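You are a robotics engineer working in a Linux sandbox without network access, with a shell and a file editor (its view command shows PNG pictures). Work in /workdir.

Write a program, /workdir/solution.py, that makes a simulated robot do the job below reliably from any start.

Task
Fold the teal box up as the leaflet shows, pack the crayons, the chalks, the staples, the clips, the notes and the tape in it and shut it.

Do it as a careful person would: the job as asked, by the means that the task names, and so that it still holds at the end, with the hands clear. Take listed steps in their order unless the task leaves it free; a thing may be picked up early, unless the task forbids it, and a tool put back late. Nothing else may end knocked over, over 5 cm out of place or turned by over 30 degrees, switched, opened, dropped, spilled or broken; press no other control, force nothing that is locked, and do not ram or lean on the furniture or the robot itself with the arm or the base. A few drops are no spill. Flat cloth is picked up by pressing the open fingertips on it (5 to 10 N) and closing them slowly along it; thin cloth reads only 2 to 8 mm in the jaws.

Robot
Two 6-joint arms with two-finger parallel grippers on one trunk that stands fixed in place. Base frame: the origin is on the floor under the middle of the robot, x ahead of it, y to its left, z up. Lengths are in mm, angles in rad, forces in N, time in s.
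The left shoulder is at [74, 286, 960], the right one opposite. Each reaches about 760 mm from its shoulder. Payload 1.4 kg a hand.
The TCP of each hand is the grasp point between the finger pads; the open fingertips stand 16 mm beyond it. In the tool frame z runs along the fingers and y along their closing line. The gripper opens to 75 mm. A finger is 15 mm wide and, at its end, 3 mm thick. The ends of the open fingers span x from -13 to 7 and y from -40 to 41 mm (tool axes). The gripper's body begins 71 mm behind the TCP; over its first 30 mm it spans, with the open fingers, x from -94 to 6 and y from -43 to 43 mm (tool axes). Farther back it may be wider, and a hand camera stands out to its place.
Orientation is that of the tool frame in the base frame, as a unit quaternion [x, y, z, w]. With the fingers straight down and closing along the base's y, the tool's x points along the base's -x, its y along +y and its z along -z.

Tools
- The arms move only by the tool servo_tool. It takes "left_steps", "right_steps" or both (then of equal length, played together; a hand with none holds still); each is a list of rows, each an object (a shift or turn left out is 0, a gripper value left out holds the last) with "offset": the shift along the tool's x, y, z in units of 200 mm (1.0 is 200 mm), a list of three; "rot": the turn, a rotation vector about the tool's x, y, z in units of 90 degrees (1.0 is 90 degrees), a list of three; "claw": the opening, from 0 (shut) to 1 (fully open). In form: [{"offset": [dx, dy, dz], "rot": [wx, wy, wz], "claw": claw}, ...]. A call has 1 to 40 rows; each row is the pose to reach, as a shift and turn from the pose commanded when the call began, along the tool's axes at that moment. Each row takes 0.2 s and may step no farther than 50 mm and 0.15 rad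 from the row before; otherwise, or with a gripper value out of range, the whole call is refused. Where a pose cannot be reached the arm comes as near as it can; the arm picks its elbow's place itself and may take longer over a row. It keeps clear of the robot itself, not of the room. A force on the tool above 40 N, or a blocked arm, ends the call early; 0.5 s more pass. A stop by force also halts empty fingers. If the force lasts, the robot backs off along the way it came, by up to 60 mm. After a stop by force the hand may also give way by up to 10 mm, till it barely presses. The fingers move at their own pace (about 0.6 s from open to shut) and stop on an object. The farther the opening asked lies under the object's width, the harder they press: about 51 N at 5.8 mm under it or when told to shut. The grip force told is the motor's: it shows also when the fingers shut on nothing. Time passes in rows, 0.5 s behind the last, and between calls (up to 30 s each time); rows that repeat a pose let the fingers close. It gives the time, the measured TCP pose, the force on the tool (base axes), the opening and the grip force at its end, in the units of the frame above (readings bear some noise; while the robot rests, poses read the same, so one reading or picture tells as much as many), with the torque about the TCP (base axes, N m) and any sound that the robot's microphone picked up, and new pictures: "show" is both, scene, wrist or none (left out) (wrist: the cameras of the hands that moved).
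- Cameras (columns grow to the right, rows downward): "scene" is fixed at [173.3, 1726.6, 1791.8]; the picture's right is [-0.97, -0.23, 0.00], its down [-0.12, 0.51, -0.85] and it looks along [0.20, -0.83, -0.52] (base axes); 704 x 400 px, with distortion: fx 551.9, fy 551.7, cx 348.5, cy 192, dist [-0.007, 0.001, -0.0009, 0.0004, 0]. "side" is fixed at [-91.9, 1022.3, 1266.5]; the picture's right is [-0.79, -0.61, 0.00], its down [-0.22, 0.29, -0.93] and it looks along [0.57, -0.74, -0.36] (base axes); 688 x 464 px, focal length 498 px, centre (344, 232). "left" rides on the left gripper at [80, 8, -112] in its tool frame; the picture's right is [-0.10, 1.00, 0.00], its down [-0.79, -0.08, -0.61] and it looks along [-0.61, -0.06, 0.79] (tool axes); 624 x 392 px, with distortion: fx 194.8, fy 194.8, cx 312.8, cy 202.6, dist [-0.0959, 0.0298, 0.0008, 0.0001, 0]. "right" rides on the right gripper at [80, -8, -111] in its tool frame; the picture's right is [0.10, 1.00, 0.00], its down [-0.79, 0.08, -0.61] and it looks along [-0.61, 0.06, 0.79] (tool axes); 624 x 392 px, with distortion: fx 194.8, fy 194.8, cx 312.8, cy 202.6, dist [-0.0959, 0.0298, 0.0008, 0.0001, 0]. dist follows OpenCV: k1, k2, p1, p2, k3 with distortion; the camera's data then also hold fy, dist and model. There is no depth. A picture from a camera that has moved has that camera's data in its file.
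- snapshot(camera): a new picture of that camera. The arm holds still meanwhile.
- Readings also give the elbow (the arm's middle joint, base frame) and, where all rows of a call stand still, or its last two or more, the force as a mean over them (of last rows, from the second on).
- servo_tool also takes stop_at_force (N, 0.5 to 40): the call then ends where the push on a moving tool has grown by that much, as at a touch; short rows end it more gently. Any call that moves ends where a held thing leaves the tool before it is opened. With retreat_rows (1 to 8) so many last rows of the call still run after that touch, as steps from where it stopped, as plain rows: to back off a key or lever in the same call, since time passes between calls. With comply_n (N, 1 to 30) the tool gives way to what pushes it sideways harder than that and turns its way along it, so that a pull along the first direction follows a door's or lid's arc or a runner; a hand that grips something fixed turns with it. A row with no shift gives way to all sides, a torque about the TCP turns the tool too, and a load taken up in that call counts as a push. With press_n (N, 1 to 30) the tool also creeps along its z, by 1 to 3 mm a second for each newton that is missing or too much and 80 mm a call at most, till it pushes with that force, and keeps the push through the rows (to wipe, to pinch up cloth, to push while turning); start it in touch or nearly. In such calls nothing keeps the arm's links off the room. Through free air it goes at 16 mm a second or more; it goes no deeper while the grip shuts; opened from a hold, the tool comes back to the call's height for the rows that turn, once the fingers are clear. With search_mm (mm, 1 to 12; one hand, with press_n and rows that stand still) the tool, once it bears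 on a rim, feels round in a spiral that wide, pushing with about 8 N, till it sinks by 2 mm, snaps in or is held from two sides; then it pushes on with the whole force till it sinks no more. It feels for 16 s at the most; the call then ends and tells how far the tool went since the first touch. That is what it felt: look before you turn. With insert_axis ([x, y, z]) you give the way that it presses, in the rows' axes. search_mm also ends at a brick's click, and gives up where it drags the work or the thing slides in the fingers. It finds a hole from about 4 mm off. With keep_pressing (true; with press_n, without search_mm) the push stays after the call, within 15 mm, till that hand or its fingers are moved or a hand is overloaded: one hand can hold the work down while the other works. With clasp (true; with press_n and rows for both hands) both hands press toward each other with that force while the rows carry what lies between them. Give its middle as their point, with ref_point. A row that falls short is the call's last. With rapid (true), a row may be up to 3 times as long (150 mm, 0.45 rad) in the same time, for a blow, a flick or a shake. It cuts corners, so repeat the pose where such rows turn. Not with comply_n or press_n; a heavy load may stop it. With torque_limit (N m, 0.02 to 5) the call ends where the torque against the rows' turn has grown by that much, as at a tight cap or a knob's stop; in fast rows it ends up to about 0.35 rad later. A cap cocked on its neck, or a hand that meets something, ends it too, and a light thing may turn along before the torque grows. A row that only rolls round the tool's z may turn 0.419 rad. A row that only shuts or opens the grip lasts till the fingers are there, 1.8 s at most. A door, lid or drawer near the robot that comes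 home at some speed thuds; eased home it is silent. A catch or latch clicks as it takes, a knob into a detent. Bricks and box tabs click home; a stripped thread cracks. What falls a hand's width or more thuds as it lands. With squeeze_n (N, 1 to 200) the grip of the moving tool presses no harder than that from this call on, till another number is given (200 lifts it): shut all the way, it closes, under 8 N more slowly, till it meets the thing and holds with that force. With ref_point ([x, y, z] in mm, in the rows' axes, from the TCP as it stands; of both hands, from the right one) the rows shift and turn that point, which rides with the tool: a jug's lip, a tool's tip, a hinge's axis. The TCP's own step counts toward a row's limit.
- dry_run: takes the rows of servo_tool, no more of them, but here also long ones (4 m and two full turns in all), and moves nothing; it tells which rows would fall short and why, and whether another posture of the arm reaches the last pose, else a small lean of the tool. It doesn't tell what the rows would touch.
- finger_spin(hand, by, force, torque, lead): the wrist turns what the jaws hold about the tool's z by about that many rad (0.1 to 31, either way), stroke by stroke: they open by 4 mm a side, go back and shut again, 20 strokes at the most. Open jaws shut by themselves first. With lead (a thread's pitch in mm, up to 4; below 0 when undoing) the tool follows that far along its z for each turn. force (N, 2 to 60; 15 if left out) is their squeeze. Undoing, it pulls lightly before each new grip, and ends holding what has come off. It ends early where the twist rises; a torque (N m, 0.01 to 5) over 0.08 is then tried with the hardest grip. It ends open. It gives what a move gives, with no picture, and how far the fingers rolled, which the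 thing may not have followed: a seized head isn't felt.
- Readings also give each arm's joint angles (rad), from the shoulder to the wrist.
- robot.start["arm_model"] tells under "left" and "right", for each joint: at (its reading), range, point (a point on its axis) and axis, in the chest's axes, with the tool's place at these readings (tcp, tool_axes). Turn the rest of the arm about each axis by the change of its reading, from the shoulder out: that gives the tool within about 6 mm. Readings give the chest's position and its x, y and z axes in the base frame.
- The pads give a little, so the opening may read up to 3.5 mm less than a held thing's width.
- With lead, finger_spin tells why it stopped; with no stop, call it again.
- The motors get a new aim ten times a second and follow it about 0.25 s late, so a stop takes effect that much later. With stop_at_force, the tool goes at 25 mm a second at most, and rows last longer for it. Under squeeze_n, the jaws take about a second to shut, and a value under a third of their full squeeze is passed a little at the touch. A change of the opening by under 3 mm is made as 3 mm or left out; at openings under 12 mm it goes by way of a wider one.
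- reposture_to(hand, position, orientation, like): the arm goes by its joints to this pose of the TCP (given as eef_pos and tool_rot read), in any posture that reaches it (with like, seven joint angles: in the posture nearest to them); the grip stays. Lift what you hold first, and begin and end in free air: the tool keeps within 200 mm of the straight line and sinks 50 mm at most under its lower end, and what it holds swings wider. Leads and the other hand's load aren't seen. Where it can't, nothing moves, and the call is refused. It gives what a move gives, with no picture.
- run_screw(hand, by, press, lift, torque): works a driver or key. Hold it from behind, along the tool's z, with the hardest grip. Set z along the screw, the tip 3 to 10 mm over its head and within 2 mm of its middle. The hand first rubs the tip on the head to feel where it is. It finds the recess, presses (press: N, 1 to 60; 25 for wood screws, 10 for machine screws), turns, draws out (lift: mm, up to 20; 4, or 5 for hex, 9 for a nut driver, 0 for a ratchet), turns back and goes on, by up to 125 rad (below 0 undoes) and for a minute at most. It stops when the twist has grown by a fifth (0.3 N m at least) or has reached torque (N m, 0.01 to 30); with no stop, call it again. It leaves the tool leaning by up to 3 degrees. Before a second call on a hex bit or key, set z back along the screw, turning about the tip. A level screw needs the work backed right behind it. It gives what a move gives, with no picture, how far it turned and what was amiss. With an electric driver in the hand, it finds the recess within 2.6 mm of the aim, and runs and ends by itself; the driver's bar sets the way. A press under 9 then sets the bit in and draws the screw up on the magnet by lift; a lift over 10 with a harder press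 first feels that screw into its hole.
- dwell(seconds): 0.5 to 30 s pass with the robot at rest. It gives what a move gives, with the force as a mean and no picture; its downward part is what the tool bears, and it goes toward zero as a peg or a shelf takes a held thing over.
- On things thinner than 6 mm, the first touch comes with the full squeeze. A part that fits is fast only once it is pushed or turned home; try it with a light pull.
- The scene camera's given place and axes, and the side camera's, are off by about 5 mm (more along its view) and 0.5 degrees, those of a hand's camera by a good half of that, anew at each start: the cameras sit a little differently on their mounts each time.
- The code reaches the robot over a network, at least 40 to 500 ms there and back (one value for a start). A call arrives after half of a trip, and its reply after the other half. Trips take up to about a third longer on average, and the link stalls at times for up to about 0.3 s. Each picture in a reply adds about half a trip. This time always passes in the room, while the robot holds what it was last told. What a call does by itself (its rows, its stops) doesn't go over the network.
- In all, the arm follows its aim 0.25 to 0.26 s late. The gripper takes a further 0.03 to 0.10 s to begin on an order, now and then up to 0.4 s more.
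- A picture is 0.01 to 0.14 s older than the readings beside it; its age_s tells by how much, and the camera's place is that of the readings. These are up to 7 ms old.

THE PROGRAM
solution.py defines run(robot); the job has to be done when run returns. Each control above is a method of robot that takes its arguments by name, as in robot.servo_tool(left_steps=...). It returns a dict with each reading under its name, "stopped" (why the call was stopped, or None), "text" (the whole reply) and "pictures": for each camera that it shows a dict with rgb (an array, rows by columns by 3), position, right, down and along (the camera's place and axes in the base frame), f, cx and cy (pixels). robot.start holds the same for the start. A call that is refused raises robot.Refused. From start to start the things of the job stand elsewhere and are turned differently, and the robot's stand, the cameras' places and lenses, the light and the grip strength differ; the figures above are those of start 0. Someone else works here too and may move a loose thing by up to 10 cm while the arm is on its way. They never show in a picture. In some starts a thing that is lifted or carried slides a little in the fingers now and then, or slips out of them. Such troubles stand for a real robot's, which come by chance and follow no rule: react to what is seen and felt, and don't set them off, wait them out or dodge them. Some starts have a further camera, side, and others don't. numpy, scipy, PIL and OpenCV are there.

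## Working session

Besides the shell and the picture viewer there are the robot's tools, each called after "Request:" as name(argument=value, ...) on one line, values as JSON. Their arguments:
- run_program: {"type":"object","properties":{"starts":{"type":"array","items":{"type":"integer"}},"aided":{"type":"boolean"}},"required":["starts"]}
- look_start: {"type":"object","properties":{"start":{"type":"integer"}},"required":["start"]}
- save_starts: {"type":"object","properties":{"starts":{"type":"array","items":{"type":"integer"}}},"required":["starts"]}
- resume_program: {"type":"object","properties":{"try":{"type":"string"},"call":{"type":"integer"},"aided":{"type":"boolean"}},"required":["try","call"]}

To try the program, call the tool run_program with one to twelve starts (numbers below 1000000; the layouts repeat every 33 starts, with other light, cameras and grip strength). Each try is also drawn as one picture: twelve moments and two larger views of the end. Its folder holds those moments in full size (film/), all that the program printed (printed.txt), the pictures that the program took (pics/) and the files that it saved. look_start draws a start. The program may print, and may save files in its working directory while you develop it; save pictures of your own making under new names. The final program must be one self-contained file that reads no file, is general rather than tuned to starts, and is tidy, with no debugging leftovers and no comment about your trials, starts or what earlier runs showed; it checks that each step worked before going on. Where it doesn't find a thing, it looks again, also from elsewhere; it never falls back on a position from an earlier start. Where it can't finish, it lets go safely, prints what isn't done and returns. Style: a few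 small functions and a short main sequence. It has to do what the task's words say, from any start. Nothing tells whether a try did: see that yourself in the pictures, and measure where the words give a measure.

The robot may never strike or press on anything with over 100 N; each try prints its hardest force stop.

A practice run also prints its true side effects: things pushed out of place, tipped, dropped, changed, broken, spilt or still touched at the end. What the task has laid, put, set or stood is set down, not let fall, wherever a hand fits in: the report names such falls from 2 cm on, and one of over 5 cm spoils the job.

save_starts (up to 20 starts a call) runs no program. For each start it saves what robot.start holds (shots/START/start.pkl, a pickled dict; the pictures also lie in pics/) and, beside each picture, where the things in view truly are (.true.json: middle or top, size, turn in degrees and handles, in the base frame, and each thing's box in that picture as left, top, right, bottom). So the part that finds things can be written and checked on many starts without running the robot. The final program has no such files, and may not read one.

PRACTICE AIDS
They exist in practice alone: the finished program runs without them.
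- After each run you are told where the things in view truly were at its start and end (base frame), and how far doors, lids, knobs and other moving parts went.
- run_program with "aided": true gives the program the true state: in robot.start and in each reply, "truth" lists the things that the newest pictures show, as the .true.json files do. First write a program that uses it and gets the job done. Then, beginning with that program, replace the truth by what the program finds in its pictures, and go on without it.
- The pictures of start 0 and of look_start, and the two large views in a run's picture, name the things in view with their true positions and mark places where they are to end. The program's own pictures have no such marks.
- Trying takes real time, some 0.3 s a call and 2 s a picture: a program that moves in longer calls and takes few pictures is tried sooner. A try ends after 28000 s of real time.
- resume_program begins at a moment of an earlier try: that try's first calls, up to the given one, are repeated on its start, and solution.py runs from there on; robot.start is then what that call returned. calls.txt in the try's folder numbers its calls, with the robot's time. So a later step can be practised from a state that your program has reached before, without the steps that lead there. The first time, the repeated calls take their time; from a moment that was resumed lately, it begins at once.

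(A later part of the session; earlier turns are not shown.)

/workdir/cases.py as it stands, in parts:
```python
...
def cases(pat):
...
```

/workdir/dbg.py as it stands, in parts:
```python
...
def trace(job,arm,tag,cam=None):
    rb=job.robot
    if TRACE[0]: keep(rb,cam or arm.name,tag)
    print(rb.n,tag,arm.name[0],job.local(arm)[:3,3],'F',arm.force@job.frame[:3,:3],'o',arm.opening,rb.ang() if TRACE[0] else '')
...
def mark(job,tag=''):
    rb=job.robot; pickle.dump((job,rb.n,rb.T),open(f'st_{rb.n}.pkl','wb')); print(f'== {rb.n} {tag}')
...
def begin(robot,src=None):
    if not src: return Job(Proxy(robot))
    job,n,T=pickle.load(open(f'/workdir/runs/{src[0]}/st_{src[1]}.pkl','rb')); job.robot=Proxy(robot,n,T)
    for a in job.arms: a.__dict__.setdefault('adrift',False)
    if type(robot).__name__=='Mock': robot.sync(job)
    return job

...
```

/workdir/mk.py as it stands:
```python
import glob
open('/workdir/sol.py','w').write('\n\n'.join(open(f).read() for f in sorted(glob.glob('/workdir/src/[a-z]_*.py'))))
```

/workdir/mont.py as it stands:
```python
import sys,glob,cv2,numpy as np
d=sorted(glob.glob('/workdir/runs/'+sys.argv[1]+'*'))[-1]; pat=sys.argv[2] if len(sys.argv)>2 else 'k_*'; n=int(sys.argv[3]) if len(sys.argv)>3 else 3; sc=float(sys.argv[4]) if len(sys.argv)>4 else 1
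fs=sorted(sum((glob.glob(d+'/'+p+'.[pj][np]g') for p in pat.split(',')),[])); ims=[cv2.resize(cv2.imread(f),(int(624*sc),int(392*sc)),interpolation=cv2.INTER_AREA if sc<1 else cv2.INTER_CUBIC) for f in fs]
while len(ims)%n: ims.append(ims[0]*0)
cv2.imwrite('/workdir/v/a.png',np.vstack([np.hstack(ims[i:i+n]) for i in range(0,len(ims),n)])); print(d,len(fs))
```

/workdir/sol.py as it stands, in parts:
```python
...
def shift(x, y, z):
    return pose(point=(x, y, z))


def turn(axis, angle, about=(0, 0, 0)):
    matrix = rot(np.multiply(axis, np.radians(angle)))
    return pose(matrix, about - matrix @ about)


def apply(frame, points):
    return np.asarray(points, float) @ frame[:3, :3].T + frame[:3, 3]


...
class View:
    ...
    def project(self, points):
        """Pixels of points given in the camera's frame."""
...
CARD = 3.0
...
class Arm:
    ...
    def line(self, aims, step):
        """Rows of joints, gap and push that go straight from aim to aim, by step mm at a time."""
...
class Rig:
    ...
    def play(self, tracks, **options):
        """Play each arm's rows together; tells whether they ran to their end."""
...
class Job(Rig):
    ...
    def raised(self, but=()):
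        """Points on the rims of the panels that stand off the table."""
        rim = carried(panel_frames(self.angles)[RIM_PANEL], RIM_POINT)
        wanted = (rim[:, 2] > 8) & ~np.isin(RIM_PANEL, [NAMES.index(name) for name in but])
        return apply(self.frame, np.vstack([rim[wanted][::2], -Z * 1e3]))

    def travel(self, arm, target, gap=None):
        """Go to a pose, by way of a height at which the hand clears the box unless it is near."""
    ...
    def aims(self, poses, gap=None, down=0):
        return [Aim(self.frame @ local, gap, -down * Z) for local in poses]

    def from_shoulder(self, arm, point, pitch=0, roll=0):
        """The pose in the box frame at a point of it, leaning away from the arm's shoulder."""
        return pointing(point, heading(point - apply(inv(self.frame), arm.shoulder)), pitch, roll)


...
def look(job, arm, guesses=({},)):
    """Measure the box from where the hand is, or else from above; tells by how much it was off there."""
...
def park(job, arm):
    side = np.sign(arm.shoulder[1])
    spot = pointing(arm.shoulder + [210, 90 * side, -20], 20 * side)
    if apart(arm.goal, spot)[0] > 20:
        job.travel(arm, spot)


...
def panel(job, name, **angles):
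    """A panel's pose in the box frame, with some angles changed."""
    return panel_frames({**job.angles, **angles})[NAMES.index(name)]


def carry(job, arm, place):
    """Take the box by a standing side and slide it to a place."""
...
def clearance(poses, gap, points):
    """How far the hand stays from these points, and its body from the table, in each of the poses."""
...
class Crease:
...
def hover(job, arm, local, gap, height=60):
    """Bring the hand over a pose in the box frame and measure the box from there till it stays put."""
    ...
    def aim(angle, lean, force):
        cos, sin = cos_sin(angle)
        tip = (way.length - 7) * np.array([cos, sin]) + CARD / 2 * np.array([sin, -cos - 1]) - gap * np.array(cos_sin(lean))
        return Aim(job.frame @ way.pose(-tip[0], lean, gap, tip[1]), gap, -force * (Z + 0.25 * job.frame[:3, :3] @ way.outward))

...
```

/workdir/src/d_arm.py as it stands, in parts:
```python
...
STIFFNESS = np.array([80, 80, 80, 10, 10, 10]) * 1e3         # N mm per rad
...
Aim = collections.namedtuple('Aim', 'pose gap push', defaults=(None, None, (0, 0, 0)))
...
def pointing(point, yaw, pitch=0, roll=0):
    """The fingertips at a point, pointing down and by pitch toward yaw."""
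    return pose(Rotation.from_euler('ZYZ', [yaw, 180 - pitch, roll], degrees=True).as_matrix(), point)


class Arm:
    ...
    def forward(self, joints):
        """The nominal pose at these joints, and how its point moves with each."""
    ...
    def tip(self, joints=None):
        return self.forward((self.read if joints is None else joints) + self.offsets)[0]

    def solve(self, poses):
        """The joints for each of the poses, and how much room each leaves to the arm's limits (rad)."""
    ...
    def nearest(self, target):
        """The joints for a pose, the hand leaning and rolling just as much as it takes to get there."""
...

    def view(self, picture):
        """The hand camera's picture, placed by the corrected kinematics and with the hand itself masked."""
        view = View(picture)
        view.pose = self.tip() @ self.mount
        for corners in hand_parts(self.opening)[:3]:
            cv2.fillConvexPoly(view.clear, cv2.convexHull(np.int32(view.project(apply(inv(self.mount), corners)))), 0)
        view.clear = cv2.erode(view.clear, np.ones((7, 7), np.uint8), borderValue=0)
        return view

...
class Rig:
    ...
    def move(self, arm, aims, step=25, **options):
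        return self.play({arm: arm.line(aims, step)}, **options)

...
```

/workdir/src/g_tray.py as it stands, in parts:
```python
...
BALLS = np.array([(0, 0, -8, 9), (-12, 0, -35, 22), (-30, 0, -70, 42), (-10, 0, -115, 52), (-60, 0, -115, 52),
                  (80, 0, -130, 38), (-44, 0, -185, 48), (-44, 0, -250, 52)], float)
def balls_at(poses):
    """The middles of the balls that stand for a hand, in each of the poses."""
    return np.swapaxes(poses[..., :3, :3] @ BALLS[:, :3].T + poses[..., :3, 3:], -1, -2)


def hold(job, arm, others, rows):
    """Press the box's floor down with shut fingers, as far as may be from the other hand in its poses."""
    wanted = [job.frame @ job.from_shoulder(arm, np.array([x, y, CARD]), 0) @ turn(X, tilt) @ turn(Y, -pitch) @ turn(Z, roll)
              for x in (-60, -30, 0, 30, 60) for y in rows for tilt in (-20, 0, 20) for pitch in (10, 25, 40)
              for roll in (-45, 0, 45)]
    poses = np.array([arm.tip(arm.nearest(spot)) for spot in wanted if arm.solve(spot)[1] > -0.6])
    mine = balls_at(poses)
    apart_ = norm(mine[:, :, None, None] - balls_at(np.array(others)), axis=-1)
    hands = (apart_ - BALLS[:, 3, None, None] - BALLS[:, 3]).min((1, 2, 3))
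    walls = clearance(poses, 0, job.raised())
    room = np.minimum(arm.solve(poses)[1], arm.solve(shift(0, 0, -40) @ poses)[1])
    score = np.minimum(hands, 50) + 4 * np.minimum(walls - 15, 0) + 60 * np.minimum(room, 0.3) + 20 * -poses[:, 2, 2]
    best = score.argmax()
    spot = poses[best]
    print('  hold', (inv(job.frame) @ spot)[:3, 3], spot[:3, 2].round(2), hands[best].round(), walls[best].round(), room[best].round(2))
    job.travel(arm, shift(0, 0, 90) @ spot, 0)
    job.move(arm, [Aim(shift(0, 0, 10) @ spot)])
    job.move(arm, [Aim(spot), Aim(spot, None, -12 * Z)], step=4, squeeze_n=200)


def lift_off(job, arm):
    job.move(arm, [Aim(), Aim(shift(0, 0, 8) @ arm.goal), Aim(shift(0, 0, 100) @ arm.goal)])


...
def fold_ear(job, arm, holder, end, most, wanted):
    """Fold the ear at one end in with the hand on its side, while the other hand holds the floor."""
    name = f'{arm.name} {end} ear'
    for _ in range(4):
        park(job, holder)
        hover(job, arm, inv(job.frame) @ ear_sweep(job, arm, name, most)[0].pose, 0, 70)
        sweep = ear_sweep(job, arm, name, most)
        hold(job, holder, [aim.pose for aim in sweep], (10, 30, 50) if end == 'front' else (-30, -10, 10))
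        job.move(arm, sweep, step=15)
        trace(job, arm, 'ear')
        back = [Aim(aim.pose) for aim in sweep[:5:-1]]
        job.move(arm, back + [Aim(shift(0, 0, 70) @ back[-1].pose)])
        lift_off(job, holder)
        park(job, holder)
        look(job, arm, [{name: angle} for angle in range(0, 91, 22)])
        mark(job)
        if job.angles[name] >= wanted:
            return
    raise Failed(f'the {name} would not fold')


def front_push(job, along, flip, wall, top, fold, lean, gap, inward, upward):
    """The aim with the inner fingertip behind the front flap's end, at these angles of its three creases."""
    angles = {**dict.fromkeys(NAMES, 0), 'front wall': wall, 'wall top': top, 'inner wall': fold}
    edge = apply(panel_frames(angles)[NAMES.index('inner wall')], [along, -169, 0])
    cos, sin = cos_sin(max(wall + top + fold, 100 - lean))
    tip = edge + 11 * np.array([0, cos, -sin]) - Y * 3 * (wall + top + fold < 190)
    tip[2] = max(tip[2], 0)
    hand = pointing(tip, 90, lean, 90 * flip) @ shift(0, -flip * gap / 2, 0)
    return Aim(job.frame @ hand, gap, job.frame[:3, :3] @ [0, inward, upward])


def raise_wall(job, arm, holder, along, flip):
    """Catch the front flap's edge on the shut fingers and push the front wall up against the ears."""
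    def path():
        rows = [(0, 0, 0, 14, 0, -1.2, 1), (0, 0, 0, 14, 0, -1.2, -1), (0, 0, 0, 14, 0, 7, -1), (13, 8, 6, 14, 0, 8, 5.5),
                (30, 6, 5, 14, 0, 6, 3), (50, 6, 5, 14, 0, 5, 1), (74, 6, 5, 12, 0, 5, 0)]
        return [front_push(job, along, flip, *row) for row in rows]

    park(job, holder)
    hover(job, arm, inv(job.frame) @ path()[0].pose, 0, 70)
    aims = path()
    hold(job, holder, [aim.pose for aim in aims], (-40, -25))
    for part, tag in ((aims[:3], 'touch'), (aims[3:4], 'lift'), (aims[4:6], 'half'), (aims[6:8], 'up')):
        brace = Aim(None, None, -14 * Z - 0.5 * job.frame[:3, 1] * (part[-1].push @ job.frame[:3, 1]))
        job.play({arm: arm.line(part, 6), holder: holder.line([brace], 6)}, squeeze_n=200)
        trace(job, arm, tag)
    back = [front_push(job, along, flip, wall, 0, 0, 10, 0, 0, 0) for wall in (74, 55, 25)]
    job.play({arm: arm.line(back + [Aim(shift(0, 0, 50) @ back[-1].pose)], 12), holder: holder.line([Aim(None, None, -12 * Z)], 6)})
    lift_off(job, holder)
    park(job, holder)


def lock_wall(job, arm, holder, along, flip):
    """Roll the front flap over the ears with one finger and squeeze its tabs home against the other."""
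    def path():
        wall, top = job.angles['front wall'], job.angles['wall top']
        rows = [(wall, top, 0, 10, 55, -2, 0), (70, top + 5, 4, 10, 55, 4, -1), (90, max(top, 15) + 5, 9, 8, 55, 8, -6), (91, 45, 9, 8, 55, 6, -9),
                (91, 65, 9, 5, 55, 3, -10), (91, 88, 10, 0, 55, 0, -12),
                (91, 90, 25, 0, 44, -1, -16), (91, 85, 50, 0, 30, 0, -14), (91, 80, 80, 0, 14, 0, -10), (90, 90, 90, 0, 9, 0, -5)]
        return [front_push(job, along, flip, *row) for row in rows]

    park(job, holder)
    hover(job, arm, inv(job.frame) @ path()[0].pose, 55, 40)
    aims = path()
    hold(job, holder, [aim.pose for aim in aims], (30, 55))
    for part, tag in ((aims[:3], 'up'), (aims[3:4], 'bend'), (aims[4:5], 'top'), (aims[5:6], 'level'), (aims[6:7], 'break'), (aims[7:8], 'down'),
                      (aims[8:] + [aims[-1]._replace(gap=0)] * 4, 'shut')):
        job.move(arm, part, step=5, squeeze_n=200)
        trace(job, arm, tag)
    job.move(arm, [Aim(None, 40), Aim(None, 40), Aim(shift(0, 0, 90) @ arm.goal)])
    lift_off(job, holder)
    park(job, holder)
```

```bash
cd /workdir; head -48 runs/050_start15/printed.txt | cut -c1-210
```

```text
172 seel ok 0.82/0.02 d[ 0.8  3.7 -1.1] rs:96 rfe:-46 rbe:-44 ls:96 lfe:-43 lbe:-42 | rs:97 rfe:-45 rbe:-45 ls:95 box 414,182,742 -100 t0
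176 carried l [101.8 -22.3  22.1] F [-1.4 -1.1  2.7] o 2.2 rs:94 rfe:-45 rbe:-45 ls:95 box 460,148,742 -91 t0
179 seel ok 0.86/0.02 d[-0.9  6.1  5.1] rs:95 rfe:-45 rbe:-45 ls:96 lfe:-43 lbe:-42 | rs:94 rfe:-45 rbe:-45 ls:95 box 460,148,742 -91 t0
== 179 
182 seel ok 0.95/0.03 d[-6.1 -0.6 -0.9] rs:95 rfe:-45 rbe:-45 ls:91 lfe:-42 lbe:-40 | lfe:-42 ls:95 lbe:-43 rs:94 box 460,148,742 -91 t0
  hold [30.  50.   3.1] [ 0.1  0.5 -0.8] 20.0 28.0 0.03
188 ear l [-77.  -44.8  14. ] F [-1.1 -2.8  1.2] o 0.0 lfe:148 ls:88 rs:94 rbe:-45 box 460,148,741 -91 t0
193 seel ok 0.88/0.02 d[ 2.1  0.9 -4.5] rs:96 rfe:-46 rbe:-45 ls:89 lfe:78 lbe:-40 | lfe:78 ls:88 lbe:-43 rfe:-45 rs:94 box 460,148,741 -91 t0
== 193 
197 seer ok 0.97/0.05 d[-2.8  1.2 -0. ] rs:92 rfe:-45 rbe:-43 ls:89 lfe:78 lbe:-40 | rfe:-45 rs:94 rbe:-45 lfe:78 box 460,148,741 -91 t0
  hold [-60.   50.    3.1] [ 0.1 -0.4 -0.9] 46.0 10.0 0.89
  ! 202 ['right hand out of reach, approached as far as the arm can: row 7 (row 7: joint 6 at its end (1 is at the shoulder); short by 2.0 mm and 0.157 rad)']
203 ear r [ 74.6 -51.2  17.3] F [-3.7 -1.2  2.9] o 0.0 rfe:127 ls:88 lbe:-43 rs:92 box 463,147,741 -89 t0
  ! 204 ["right hand out of reach, approached as far as the arm can: row 17 (row 17: the arm can't take that pose from this posture; short by 2.0 mm and 0.14 ra"]
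208 seer ok 0.91/0.01 d[ 22.3 -11.8   2. ] rs:93 rfe:44 rbe:-43 ls:87 lfe:78 lbe:-42 | rfe:111 rs:92 lfe:78 rbe:-45 box 471,141,741 -87 t0
== 208 
  ! 209 ["right hand out of reach, approached as far as the arm can: row 1 (row 1: the arm can't take that pose from this posture; short by 15.0 mm and 0.122 ra"]
213 seer ok 0.84/0.03 d[ 0.2  1.4 -2.9] rs:92 rfe:44 rbe:-43 ls:88 lfe:79 lbe:-43 | rfe:78 rs:92 lfe:78 rbe:-45 ls:88 box 474,142,741 -86 t0
  hold [-60.   50.    3.2] [ 0.1 -0.4 -0.9] 30.0 13.0 0.92
218 ear r [ 75.8 -38.4  17.5] F [ 4.9 -4.5  0.1] o 0.0 rfe:136 ls:88 rs:89 lbe:-43 lfe:78 box 474,142,741 -86 t0
223 seer ok 0.88/0.03 d[ 0.8 -0.1  2.1] rs:89 rfe:77 rbe:-43 ls:88 lfe:79 lbe:-43 | rfe:79 rs:90 lfe:78 rbe:-45 ls:88 box 474,141,741 -86 t0
== 223 
227 seel ok 0.94/0.03 d[ 1.4 -0.7  0.7] rs:90 rfe:77 rbe:-43 ls:87 lfe:77 lbe:-41 | lfe:78 rfe:79 ls:88 rs:90 lbe:-43 box 474,141,741 -86 t0
  hold [ -0.  -25.    3.1] [ 0.   0.5 -0.8] 21.0 15.0 0.16
232 touch l [ -47.  -174.     3.7] F [ -2.7 -11.3  10.2] o 0.0 rfe:79 lfe:78 rs:90 ls:88 box 474,142,741 -86 t0
234 lift l [ -17.1 -110.    52.3] F [ 0.4  0.7 -1.1] o 0.0 rfe:79 lfe:78 rs:90 ls:88 box 475,141,741 -87 t0
236 half l [-27.5 -97.6  84. ] F [-0.4 -0.2 -2.2] o 0.0 rfe:79 lfe:78 rs:90 ls:88 box 475,141,741 -87 t0
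  ! 237 ['left hand out of reach, approached as far as the arm can: row 3 (row 3: the arm would meet the other arm; short by 8.0 mm and 0.0 rad)']
238 up l [-28.6 -89.   85. ] F [-0.9 -2.5  0. ] o 0.0 rfe:79 lfe:78 rs:90 ls:88 box 475,141,741 -87 t0
245 seel ok 0.93/0.03 d[1.3 2.  0.3] rs:91 rfe:78 rbe:-43 ls:86 lfe:76 lbe:-40 | lfe:78 rfe:79 ls:88 rs:90 lbe:-42 box 475,141,741 -87 t0
== 245 
250 seel ok 0.88/0.05 d[-0.5 -0.5  1.4] rs:90 rfe:78 rbe:-43 ls:84 lfe:75 lbe:-40 | lfe:78 rfe:79 ls:88 rs:90 lbe:-42 box 475,141,741 -87 t0
  hold [59.9 55.   3.1] [ 0.3  0.3 -0.9] 3.0 14.0 0.02
  ! 254 ['left hand out of reach, approached as far as the arm can: row 38 (row 38: the arm would meet the other arm; short by 10.0 mm and 0.0 rad)']
255 up l [-31.9 -63.   82.9] F [-0.6 -1.3  0.5] o 55.2 rs:90 rbe:-45 lfe:78 rfe:79 ls:88 box 475,141,741 -87 t0
  ! 256 ['left hand out of reach, approached as far as the arm can: row 1 (row 1: the arm would meet the other arm; short by 5.0 mm and 0.0 rad)']
257 bend l [-32.1 -63.2  82.2] F [-0.5 -1.2  0.3] o 55.2 rs:90 rbe:-45 lfe:78 rfe:79 ls:88 box 475,141,741 -87 t0
  ! 258 ['the left forearm leant on something, up to 6 N']
259 top l [-39.1 -81.   60.7] F [-1.4 -2.3  0.4] o 55.2 rs:90 lfe:78 rbe:-45 ls:88 rfe:79 box 475,141,741 -87 t0
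  ! 260 ['left hand out of reach, approached as far as the arm can: row 2 (row 2: the arm would meet the other arm; short by 7.0 mm and 0.035 rad)', 'the left forearm leant on something, up to 6 N']
261 level l [-40.9 -89.1  50.8] F [-0.8 -2.7 -0.3] o 55.2 lfe:78 rs:90 rbe:-45 ls:88 box 475,141,741 -87 t0
  ! 262 ['left hand out of reach, approached as far as the arm can: row 1 (row 1: the arm would meet the other arm; short by 7.0 mm and 0.0 rad)']
263 break l [-41. -90.  51.] F [-0.8 -3.6  0.1] o 44.3 lfe:78 rs:90 rbe:-45 ls:88 box 475,141,741 -87 t0
  ! 264 ['left hand out of reach, approached as far as the arm can: row 1 (row 1: the arm would meet the other arm; short by 5.0 mm and 0.017 rad)']
265 down l [-41. -90.  51.] F [-1.8 -2.5  0. ] o 30.1 lfe:78 rs:90 rbe:-45 ls:88 box 475,141,741 -87 t0
267 shut l [-35.5 -84.   62.6] F [ 0.9  1.8 -0.7] o 0.0 rs:90 lfe:78 rbe:-45 ls:88 box 475,141,741 -87 t0
272 seel BAD 0.67/0.18 d[ 0. -0. -0.] fw:44 wt:45 iw:30 rs:92 rfe:78 rbe:-43 ls:84 lfe:75 lbe:-41 | lfe:78 rfe:79 ls:88 rs:90 lbe:-42 box 475,141,741 -87 t0
278 seel BAD 0.79/0.32 d[ 0. -0. -0.] fw:86 wt:58 iw:34 rs:89 rfe:79 rbe:-43 ls:86 lfe:75 lbe:-42 | rfe:79 rs:90 lfe:78 ls:88 rbe:-45 box 475,141,741 -87 t0
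```

```bash
cd /workdir
python3 - <<'E'
p='src/d_arm.py'; s=open(p).read()
s=s.replace('''    def view(self, picture):''','''    def strained(self, aim):
        """Where the fingertips are with this aim, and where they are told to go so as to push."""
        joints = self.nearest(aim.pose)
        return self.tip(joints), self.tip(joints + self.forward(joints)[1] @ aim.push / STIFFNESS)

    def view(self, picture):''')
open(p,'w').write(s)
p='src/g_tray.py'; s=open(p).read()
a=s.index("def hold("); b=s.index("def lift_off")
s=s[:a]+'''def hold(job, arm, other, aims, rows):
    """Press the box's floor down with shut fingers, well away from the other hand in its aims."""
    wanted = [job.frame @ job.from_shoulder(arm, np.array([x, y, CARD]), 0) @ turn(X, tilt) @ turn(Y, -pitch) @ turn(Z, roll)
              for x in (-60, -30, 0, 30, 60) for y in rows for tilt in (-20, 0, 20) for pitch in (10, 25, 40)
              for roll in (-45, 0, 45)]
    both = np.array([arm.strained(Aim(spot, 0, -14 * Z)) for spot in wanted if arm.solve(spot)[1] > -0.6])
    theirs = balls_at(np.array([other.strained(aim) for aim in aims]))
    between = norm(balls_at(both)[:, None, :, :, None] - theirs[:, :, None], axis=-1)
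    hands = (between - BALLS[:, 3, None] - BALLS[:, 3]).min((1, 2, 3, 4))
    poses = both[:, 0]
    walls = clearance(poses, 0, job.raised())
    room = arm.solve(both)[1].min(1)
    score = np.minimum(hands, 30) + 4 * np.minimum(walls - 10, 0) + 60 * np.minimum(room, 0.2) + 20 * -poses[:, 2, 2]
    best = score.argmax()
    spot = poses[best]
    print('  hold', (inv(job.frame) @ spot)[:3, 3], spot[:3, 2].round(2), hands[best].round(), walls[best].round(), room[best].round(2))
    job.travel(arm, shift(0, 0, 90) @ spot, 0)
    job.move(arm, [Aim(shift(0, 0, 10) @ spot)])
    job.move(arm, [Aim(spot), Aim(spot, None, -14 * Z)], step=4, squeeze_n=200)


'''+s[b:]
s=s.replace("hold(job, holder, [aim.pose for aim in sweep],","hold(job, holder, arm, sweep,").replace("hold(job, holder, [aim.pose for aim in aims],","hold(job, holder, arm, aims,")
s=s.replace("""    hand = pointing(tip, 90, lean, 90 * flip) @ shift(0, -flip * gap / 2, 0)""","""    hand = pointing(tip, 90, lean, 90 * flip) @ turn(Y, -PITCH[0] * flip) @ shift(0, -flip * gap / 2, 0)""")
s=s.replace("def front_push(","PITCH = [20]\n\n\ndef front_push(")
s=s.replace("rows = [(0, 0, 0, 14, 0, -1.2, 1), (0, 0, 0, 14, 0, -1.2, -1),","rows = [(0, 0, 0, 14, 0, -2.5, 1), (0, 0, 0, 14, 0, -2.5, -1),")
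s=s.replace("(50, 6, 5, 14, 0, 5, 1), (74, 6, 5, 12, 0, 5, 0)]","(50, 6, 5, 14, 0, 5, 1), (64, 6, 5, 12, 0, 5, 0)]").replace("for wall in (74, 55, 25)]","for wall in (64, 45, 20)]")
open(p,'w').write(s)
E
python3 mk.py
cat > solution.py <<'E'
import sys; sys.path.insert(0,'/workdir')
from dbg import *
def run(robot):
    job=begin(robot,('050_start15',223)); arm=job.left
    a=front_push(job,-20,1,0,0,0,14,0,0,0); print((inv(job.frame)@a.pose)[:3])
    if type(robot).__name__!='Mock':
        r=job.robot.dry_run(left_steps=[{'offset':[0,0,.2]},{'offset':[0,0,3]},{'offset':[2,0,0]}],right_steps=[{'offset':[0,0,0]}]*3); print({k:v for k,v in r.items()})
    raise_wall(job,arm,job.right,-20,1)
    look(job,arm,[{'front wall':a} for a in (0,30)]); mark(job)
    assert job.angles['front wall']>15
    lock_wall(job,arm,job.right,-20,1)
    look(job,arm,[{'front wall':90,'wall top':90,'inner wall':90,'left front ear':90,'right front ear':90,'left side':90,'right side':90},{'front wall':50,'wall top':45,'inner wall':30},{'front wall':50,'wall top':45,'inner wall':0}]); mark(job)
E
python3 mock.py 15 2>&1 | head -12
```

```text
[[  -0.94    0.      0.34  -20.  ]
 [   0.08    0.97    0.23 -171.23]
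 [  -0.33    0.24   -0.91   -0.  ]]
227 seel ok 0.99/0.01 d[0.16 0.31 0.94] rs:90 rfe:77 rbe:-44 ls:89 lfe:79 lbe:-43 |  box 409,184,741 -99 t0
  hold [ 59.98 -24.98   3.05] [ 0.08  0.51 -0.86] 35.0 10.0 0.94
232 touch l [   3.44 -127.61   15.65] F [0. 0. 0.] o 0.0  box 409,184,741 -99 t0
234 lift l [ 24.59 -85.57  74.22] F [0. 0. 0.] o 0.0  box 409,184,741 -99 t0
236 half l [  4.63 -82.22  95.18] F [0. 0. 0.] o 0.0  box 409,184,741 -99 t0
238 up l [  1.33 -63.81 101.76] F [0. 0. 0.] o 0.0  box 409,184,741 -99 t0
243 seel ok 0.99/0.01 d[ 0.02 -0.23 -0.24] rs:89 rfe:77 rbe:-44 ls:88 lfe:79 lbe:-43 |  box 409,184,741 -99 t0
== 243 
Traceback (most recent call last):
```

Request:
resume_program(try="050_start15", call=223, aided=true)

```text
start 15: the program crashed; ended at 529 s after 21 calls; force stops 0; side effects: none; picture: runs/051_start15/film.png
truly, at the start (base frame, mm): teal box middle [409.0, 184.0, 741.0], turned -99.0 degrees; crayons middle [448.0, -168.0, 761.0], turned 40.0 degrees; teal box inside top [410.0, 183.0, 743.0], turned -99.0 degrees; chalks middle [532.0, -97.0, 761.0], turned 40.0 degrees; staples middle [504.0, -235.0, 760.0], turned 40.0 degrees; clips middle [589.0, -165.0, 761.0], turned 40.0 degrees; notes middle [561.0, -303.0, 761.0], turned 40.0 degrees; tape middle [645.0, -232.0, 761.0], turned 40.0 degrees; teal box right front ear middle [290.0, 73.0, 741.0], turned to -0.0 degrees (shut 90.0, open 0.0); teal box right side middle [387.0, 56.0, 741.0], turned to 0.0 degrees (shut 90.0, open 0.0); teal box front wall middle [313.0, 200.0, 741.0], turned to -0.0 degrees (shut 90.0, open 0.0); teal box wall top middle [288.0, 204.0, 741.0], turned to -0.0 degrees (shut 90.0, open 0.0); teal box inner wall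 middle [263.0, 208.0, 741.0], turned to -0.0 degrees (shut 90.0, open 0.0); teal box right back ear middle [482.0, 41.0, 741.0], turned to 0.0 degrees (shut 90.0, open 0.0); teal box back wall middle [504.0, 168.0, 741.0], turned to -0.0 degrees (shut 90.0, open 0.0); teal box left front ear middle [332.0, 327.0, 741.0], turned to -0.0 degrees (shut 90.0, open 0.0)
truly, at the end (base frame, mm): teal box middle [474.0, 142.0, 741.0], turned -86.0 degrees; crayons middle [448.0, -168.0, 761.0], turned 40.0 degrees; teal box inside top [476.0, 142.0, 743.0], turned -86.0 degrees; chalks middle [532.0, -97.0, 761.0], turned 40.0 degrees; staples middle [504.0, -235.0, 760.0], turned 40.0 degrees; clips middle [589.0, -165.0, 761.0], turned 40.0 degrees; notes middle [561.0, -303.0, 761.0], turned 40.0 degrees; tape middle [645.0, -232.0, 761.0], turned 40.0 degrees; teal box inner wall middle [326.0, 132.0, 742.0], turned to 0.0 degrees (shut 90.0, open 0.0); teal box wall top middle [351.0, 134.0, 742.0], turned to -0.0 degrees (shut 90.0, open 0.0); teal box front wall middle [377.0, 135.0, 742.0], turned to 0.0 degrees (shut 90.0, open 0.0); teal box left front ear middle [392.0, 216.0, 765.0], turned to 78.2 degrees (shut 90.0, open 0.0); teal box right front ear middle [403.0, 58.0, 764.0], turned to 78.9 degrees (shut 90.0, open 0.0); teal box left side middle [467.0, 249.0, 764.0], turned to 87.5 degrees (shut 90.0, open 0.0); teal box right side middle [481.0, 35.0, 764.0], turned to 89.6 degrees (shut 90.0, open 0.0); teal box back wall middle [570.0, 148.0, 742.0], turned to 0.0 degrees (shut 90.0, open 0.0)
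truly, parts that move: teal box right front ear turns from 90 (shut) to 0 (open) degrees: -0 at the start, -44.9 to 135.7 on the way, 78.9 at the end; teal box right side turns from 90 (shut) to 0 (open) degrees: 0 at the start, 0 to 97.3 on the way, 89.6 at the end; teal box front wall turns from 90 (shut) to 0 (open) degrees: -0 at the start, -0 to 0.5 on the way, 0 at the end; teal box wall top turns from 90 (shut) to 0 (open) degrees: -0 at the start, -0 to -0 on the way, -0 at the end; teal box inner wall turns from 90 (shut) to 0 (open) degrees: -0 at the start, -0 to -0 on the way, 0 at the end; teal box right back ear turns from 90 (shut) to 0 (open) degrees: 0 at the start, -45.2 to 0 on the way, -45.1 at the end; teal box back wall turns from 90 (shut) to 0 (open) degrees: -0 at the start, -0.1 to 0.1 on the way, 0 at the end; teal box left front ear turns from 90 (shut) to 0 (open) degrees: -0 at the start, -42.5 to 148 on the way, 78.2 at the end
, 135.0, 742.0], 'moves': 'turns', 'axis': [-0.06, 1.0, 0.0], 'pivot': [400.0, 137.0, 741.0], 'now': 0.0, 'shut_open': [90.0, 0.0]}, {'name': 'teal box wall top', 'centre': [351.0, 134.0, 742.0], 'moves': 'turns', 'axis': [-0.06, 1.0, 0.0], 'pivot': [355.0, 134.0, 742.0], 'now': -0.0, 'shut_open': [90.0, 0.0]}, {'name': 'teal box right side', 'centre': [481.0, 35.0, 764.0], 'moves': 'turns', 'axis': [-1.0, -0.06, 0.0], 'pivot': [481.0, 35.0, 741.0], 'now': 89.6, 'shut_open': [90.0, 0.0]}, {'name': 'teal box inner wall', 'centre': [326.0, 132.0, 742.0], 'handles': [[312.0, 131.0, 742.0]], 'moves': 'turns', 'axis': [-0.06, 1.0, 0.0], 'pivot': [348.0, 133.0, 742.0], 'now': 0.0, 'shut_open': [90.0, 0.0]}, {'name': 'teal box left front ear', 'centre': [392.0, 216.0, 765.0], 'handles': [[389.0, 194.0, 757.0]], 'moves': 'turns',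 'axis': [0.0, 0.04, 1.0], 'pivot': [396.0, 244.0, 765.0], 'now': 78.2, 'shut_open': [90.0, 0.0]}, {'name': 'teal box right back ear', 'centre': [570.0, 23.0, 764.0], 'handles': [[585.0, 10.0, 760.0]], 'moves': 'turns', 'axis': [0.0, -0.01, 1.0], 'pivot': [551.0, 40.0, 765.0], 'now': -45.1, 'shut_open': [90.0, 0.0]}, {'name': 'teal box left side', 'centre': [467.0, 249.0, 764.0], 'moves': 'turns', 'axis': [1.0, 0.06, 0.0], 'pivot': [467.0, 248.0, 741.0], 'now': 87.5, 'shut_open': [90.0, 0.0]}], 'pictures': {}}
228 seel ok 0.82/0.02 d[ 1.2 -2.2  1. ] rs:90 rfe:77 rbe:-43 ls:89 lfe:78 lbe:-43 | lfe:78 rfe:79 ls:88 rs:90 box 474,141,741 -86 t0
  hold [ 60.  -25.    3.1] [ 0.1  0.5 -0.9] 35.0 10.0 0.97
233 touch l [ -28.8 -177.4   -4.9] F [-0.7 -6.3  0.2] o 0.0 rs:90 rfe:79 lfe:78 rbe:-45 box 474,141,741 -86 t0
235 lift l [ 10.7 -92.1  72.9] F [ 0.1 -0.3  0.8] o 0.0 rs:90 rfe:79 lfe:78 rbe:-45 box 474,142,741 -86 t0
237 half l [ -9.5 -91.5  91.5] F [ 0.7 -1.2 -2.6] o 0.0 rs:90 rfe:79 lfe:78 rbe:-45 box 474,142,741 -86 t0
239 up l [-12.9 -74.6  95.3] F [-1.  -3.3 -0.2] o 0.0 rs:90 rfe:79 lfe:78 rbe:-45 box 474,142,741 -86 t0
244 seel ok 0.86/0.01 d[-1.2  2.1  0.5] fw:5 rs:90 rfe:77 rbe:-44 ls:89 lfe:79 lbe:-43 | lfe:78 rfe:79 ls:88 rs:90 box 474,142,741 -86 t0
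== 244 
Traceback (most recent call last):
  File "solution.py", line 10, in run
    assert job.angles['front wall']>15
           ^^^^^^^^^^^^^^^^^^^^^^^^^^^
AssertionError
```

```bash
cd /workdir; sed -n 4p runs/051_start15/printed.txt | cut -c1-900; python3 mont.py 051 'k_23[35]*' 2 1.3;  cp v/a.png v/b.png; python3 mont.py 046 'k_189*,k_191*' 2 1.3; python3 -c "
import cv2,numpy as np; cv2.imwrite('v/a.png',np.vstack([cv2.imread('v/b.png'),cv2.imread('v/a.png')]))"
```

```text
{'stopped': None, 'text': "left hand would fall short: row 3 (row 3: the arm would meet the robot's body; short by 493.0 mm and 0.0 rad; no clear posture reaches the last pose from here)", 'left hand would fall short': "row 3 (row 3: the arm would meet the robot's body; short by 493.0 mm and 0.0 rad; no clear posture reaches the last pose from here)", 'truth': [{'name': 'teal box', 'centre': [474.0, 141.0, 741.0], 'size': [213.0, 148.0, 3.0], 'yaw': -86.0, 'tilt': 0, 'foot_top_z': [740.0, 743.0]}, {'name': 'crayons', 'centre': [448.0, -168.0, 761.0], 'size': [75.0, 48.0, 18.0], 'yaw': 40.0, 'tilt': 0, 'foot_top_z': [752.0, 770.0]}, {'name': 'teal box inside', 'top': [476.0, 142.0, 743.0], 'size': [186.0, 111.0], 'yaw': -86.0}, {'name': 'chalks', 'centre': [532.0, -97.0, 761.0], 'size': [75.0, 44.0, 18.0], 'yaw': 40.0, 'tilt': 0, 'foot_top_z': [752.0, 770.0]}, {'name': 'staples', 'centre'
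/workdir/runs/051_start15 2
/workdir/runs/046_start15 2
```

View /workdir/v/a.png

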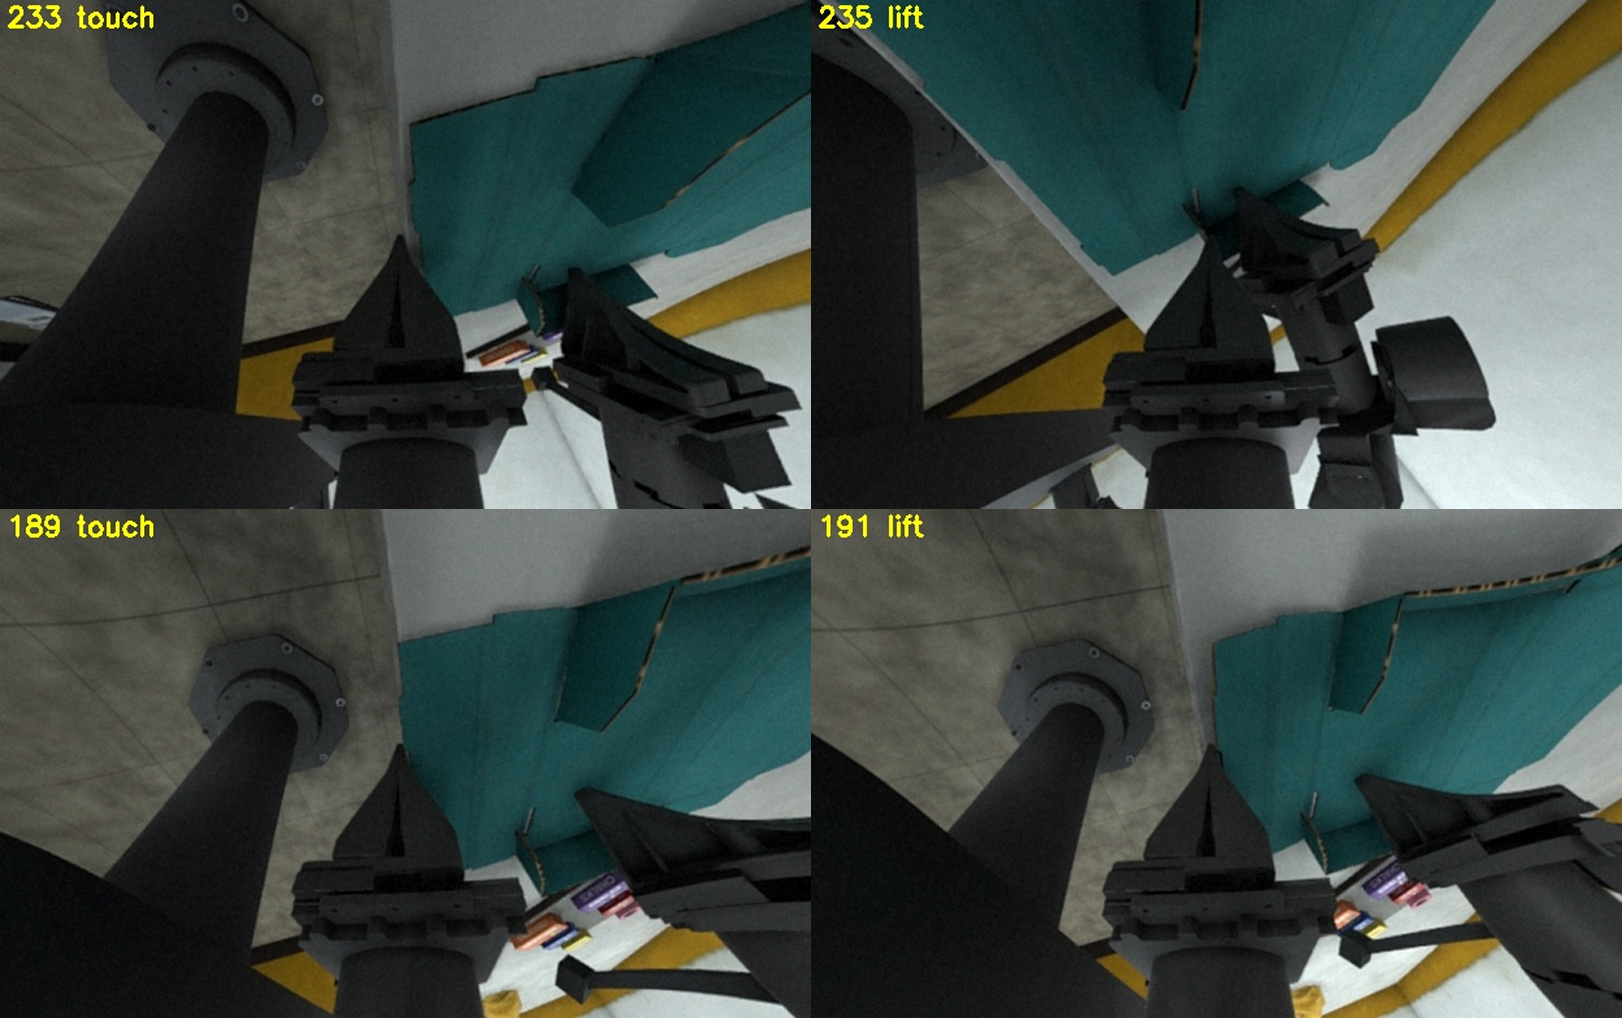

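```bash
cd /workdir; cat > /tmp/t.py <<'E'
import sys; sys.path.insert(0,'/workdir')
from cases import *
ims=[]
for run in ('046','050','051'):
  for tag,v,before,r,ang,T,tip in cases(run):
    if tag in ('046/184','050/227','051/228'):
        xs,ys=np.meshgrid(np.arange(400,200,-.5),np.arange(300,0,-.5),indexing='ij')
        uv=v.project(apply(inv(v.pose),np.stack([xs,ys,xs*0+740],-1))).astype(np.float32)
        im=np.ascontiguousarray(np.clip(cv2.remap(v.rgb,uv[...,0],uv[...,1],1)*1.5,0,255).astype(np.uint8)[...,::-1])
        for x in range(220,400,20): cv2.putText(im,f'-{x}',(0,(400-x)*2+4),0,.4,(0,255,255))
        ims.append(im)
cv2.imwrite('v/a.png',np.hstack(ims))
E
python3 /tmp/t.py
```

```text
(no output)
```

View /workdir/v/a.png

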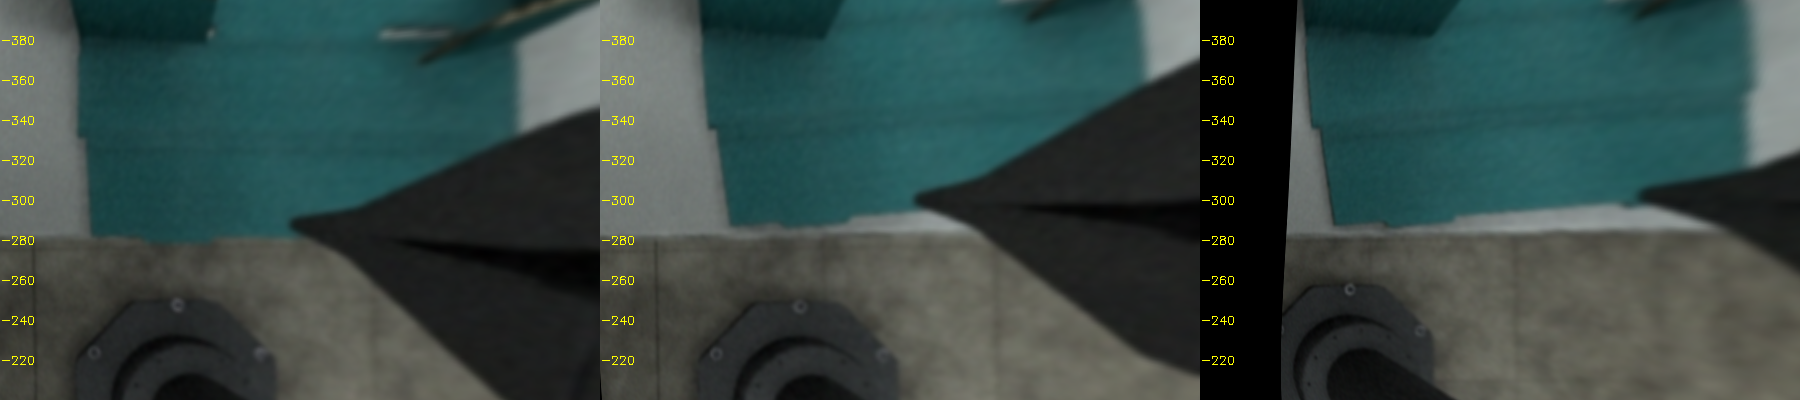

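```bash
cd /workdir
python3 - <<'E'
p='src/g_tray.py'; s=open(p).read()
a=s.index("def raise_wall"); b=s.index("def lock_wall")
s=s[:a]+'''def raise_wall(job, arm, holder, along, flip):
    """Catch the front flap's edge on a finger's pad and lift the front wall."""
    def aim(wall, give, back, inward, upward):
        edge = apply(panel(job, 'inner wall', **{'front wall': wall, 'wall top': give, 'inner wall': give}), [along, -169, 0])
        tip = np.maximum(edge - [0, back, 8], [-np.inf, -np.inf, 0])
        hand = pointing(tip, 90, 12, 90 * flip) @ turn(Y, -10 * flip) @ shift(0, flip * 20, 0)
        return Aim(job.frame @ hand, 40, job.frame[:3, :3] @ [0, inward, upward])

    def path():
        return [aim(*row) for row in ((0, 0, 12, 0, 1), (0, 0, 12, 0, -2), (0, 0, 0, 9, -1.5), (13, 7, 0, 10, 5.5),
                                      (30, 6, 0, 7, 2), (50, 6, 0, 5, 0), (64, 6, 0, 5, 0))]

    park(job, holder)
    hover(job, arm, inv(job.frame) @ path()[0].pose, 40, 70)
    aims = path()
    hold(job, holder, arm, aims, (-40, -25))
    for part, tag in ((aims[:3], 'touch'), (aims[3:4], 'lift'), (aims[4:6], 'half'), (aims[6:], 'up')):
        brace = Aim(None, None, -14 * Z - 0.5 * job.frame[:3, 1] * (part[-1].push @ job.frame[:3, 1]))
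        job.play({arm: arm.line(part, 6), holder: holder.line([brace], 6)}, squeeze_n=200)
        trace(job, arm, tag)
    back = [aim(wall, 0, back, 0, 0) for wall, back in ((64, 0), (45, 0), (28, 15))]
    job.play({arm: arm.line(back + [Aim(shift(0, 0, 50) @ back[-1].pose)], 12), holder: holder.line([Aim(None, None, -12 * Z)], 6)})
    lift_off(job, holder)
    park(job, holder)


'''+s[b:]
open(p,'w').write(s)
E
python3 mk.py
cat > solution.py <<'E'
import sys; sys.path.insert(0,'/workdir')
from dbg import *
def run(robot):
    job=begin(robot,('050_start15',223)); arm=job.left
    park(job,job.right)
    carry(job,arm,np.array([485,150,-90])); mark(job)
    raise_wall(job,arm,job.right,-20,1)
    look(job,arm,[{'front wall':a} for a in (0,30)]); mark(job)
    assert job.angles['front wall']>15
    lock_wall(job,arm,job.right,-20,1)
    look(job,arm,[{'front wall':90,'wall top':90,'inner wall':90,'left front ear':90,'right front ear':90,'left side':90,'right side':90},{'front wall':50,'wall top':45,'inner wall':30},{'front wall':50,'wall top':45,'inner wall':0}]); mark(job)
E
python3 mock.py 15 2>&1 | head -12
```

```text
227 seel ok 0.94/0.01 d[0.11 0.25 1.25] rs:89 rfe:77 rbe:-43 ls:88 lfe:79 lbe:-43 |  box 409,184,741 -99 t0
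231 carried l [-97.03  -6.06  15.28] F [0. 0. 0.] o 0.0  box 409,184,741 -99 t0
234 seel ok 0.95/0.01 d[-30.1    0.64  -0.19] rs:89 rfe:77 rbe:-43 ls:88 lfe:79 lbe:-43 |  box 409,184,741 -99 t0
== 234 
237 seel ok 0.98/0.01 d[-0.55 -0.8  -0.13] rs:89 rfe:77 rbe:-43 ls:88 lfe:79 lbe:-43 |  box 409,184,741 -99 t0
  hold [ 59.95 -39.97   3.07] [-0.1   0.38 -0.92] 43.0 9.0 0.03
242 touch l [ 13.95 -86.55  30.79] F [0. 0. 0.] o 40.0  box 409,184,741 -99 t0
244 lift l [ 25.88 -54.77  81.57] F [0. 0. 0.] o 40.0  box 409,184,741 -99 t0
246 half l [  5.19 -63.46  97.25] F [0. 0. 0.] o 40.0  box 409,184,741 -99 t0
248 up l [  3.45 -43.27 105.36] F [0. 0. 0.] o 40.0  box 409,184,741 -99 t0
253 seel ok 0.98/0.01 d[ 0.15 -0.01  0.73] rs:90 rfe:77 rbe:-43 ls:87 lfe:79 lbe:-43 |  box 409,184,741 -99 t0
== 253 
```

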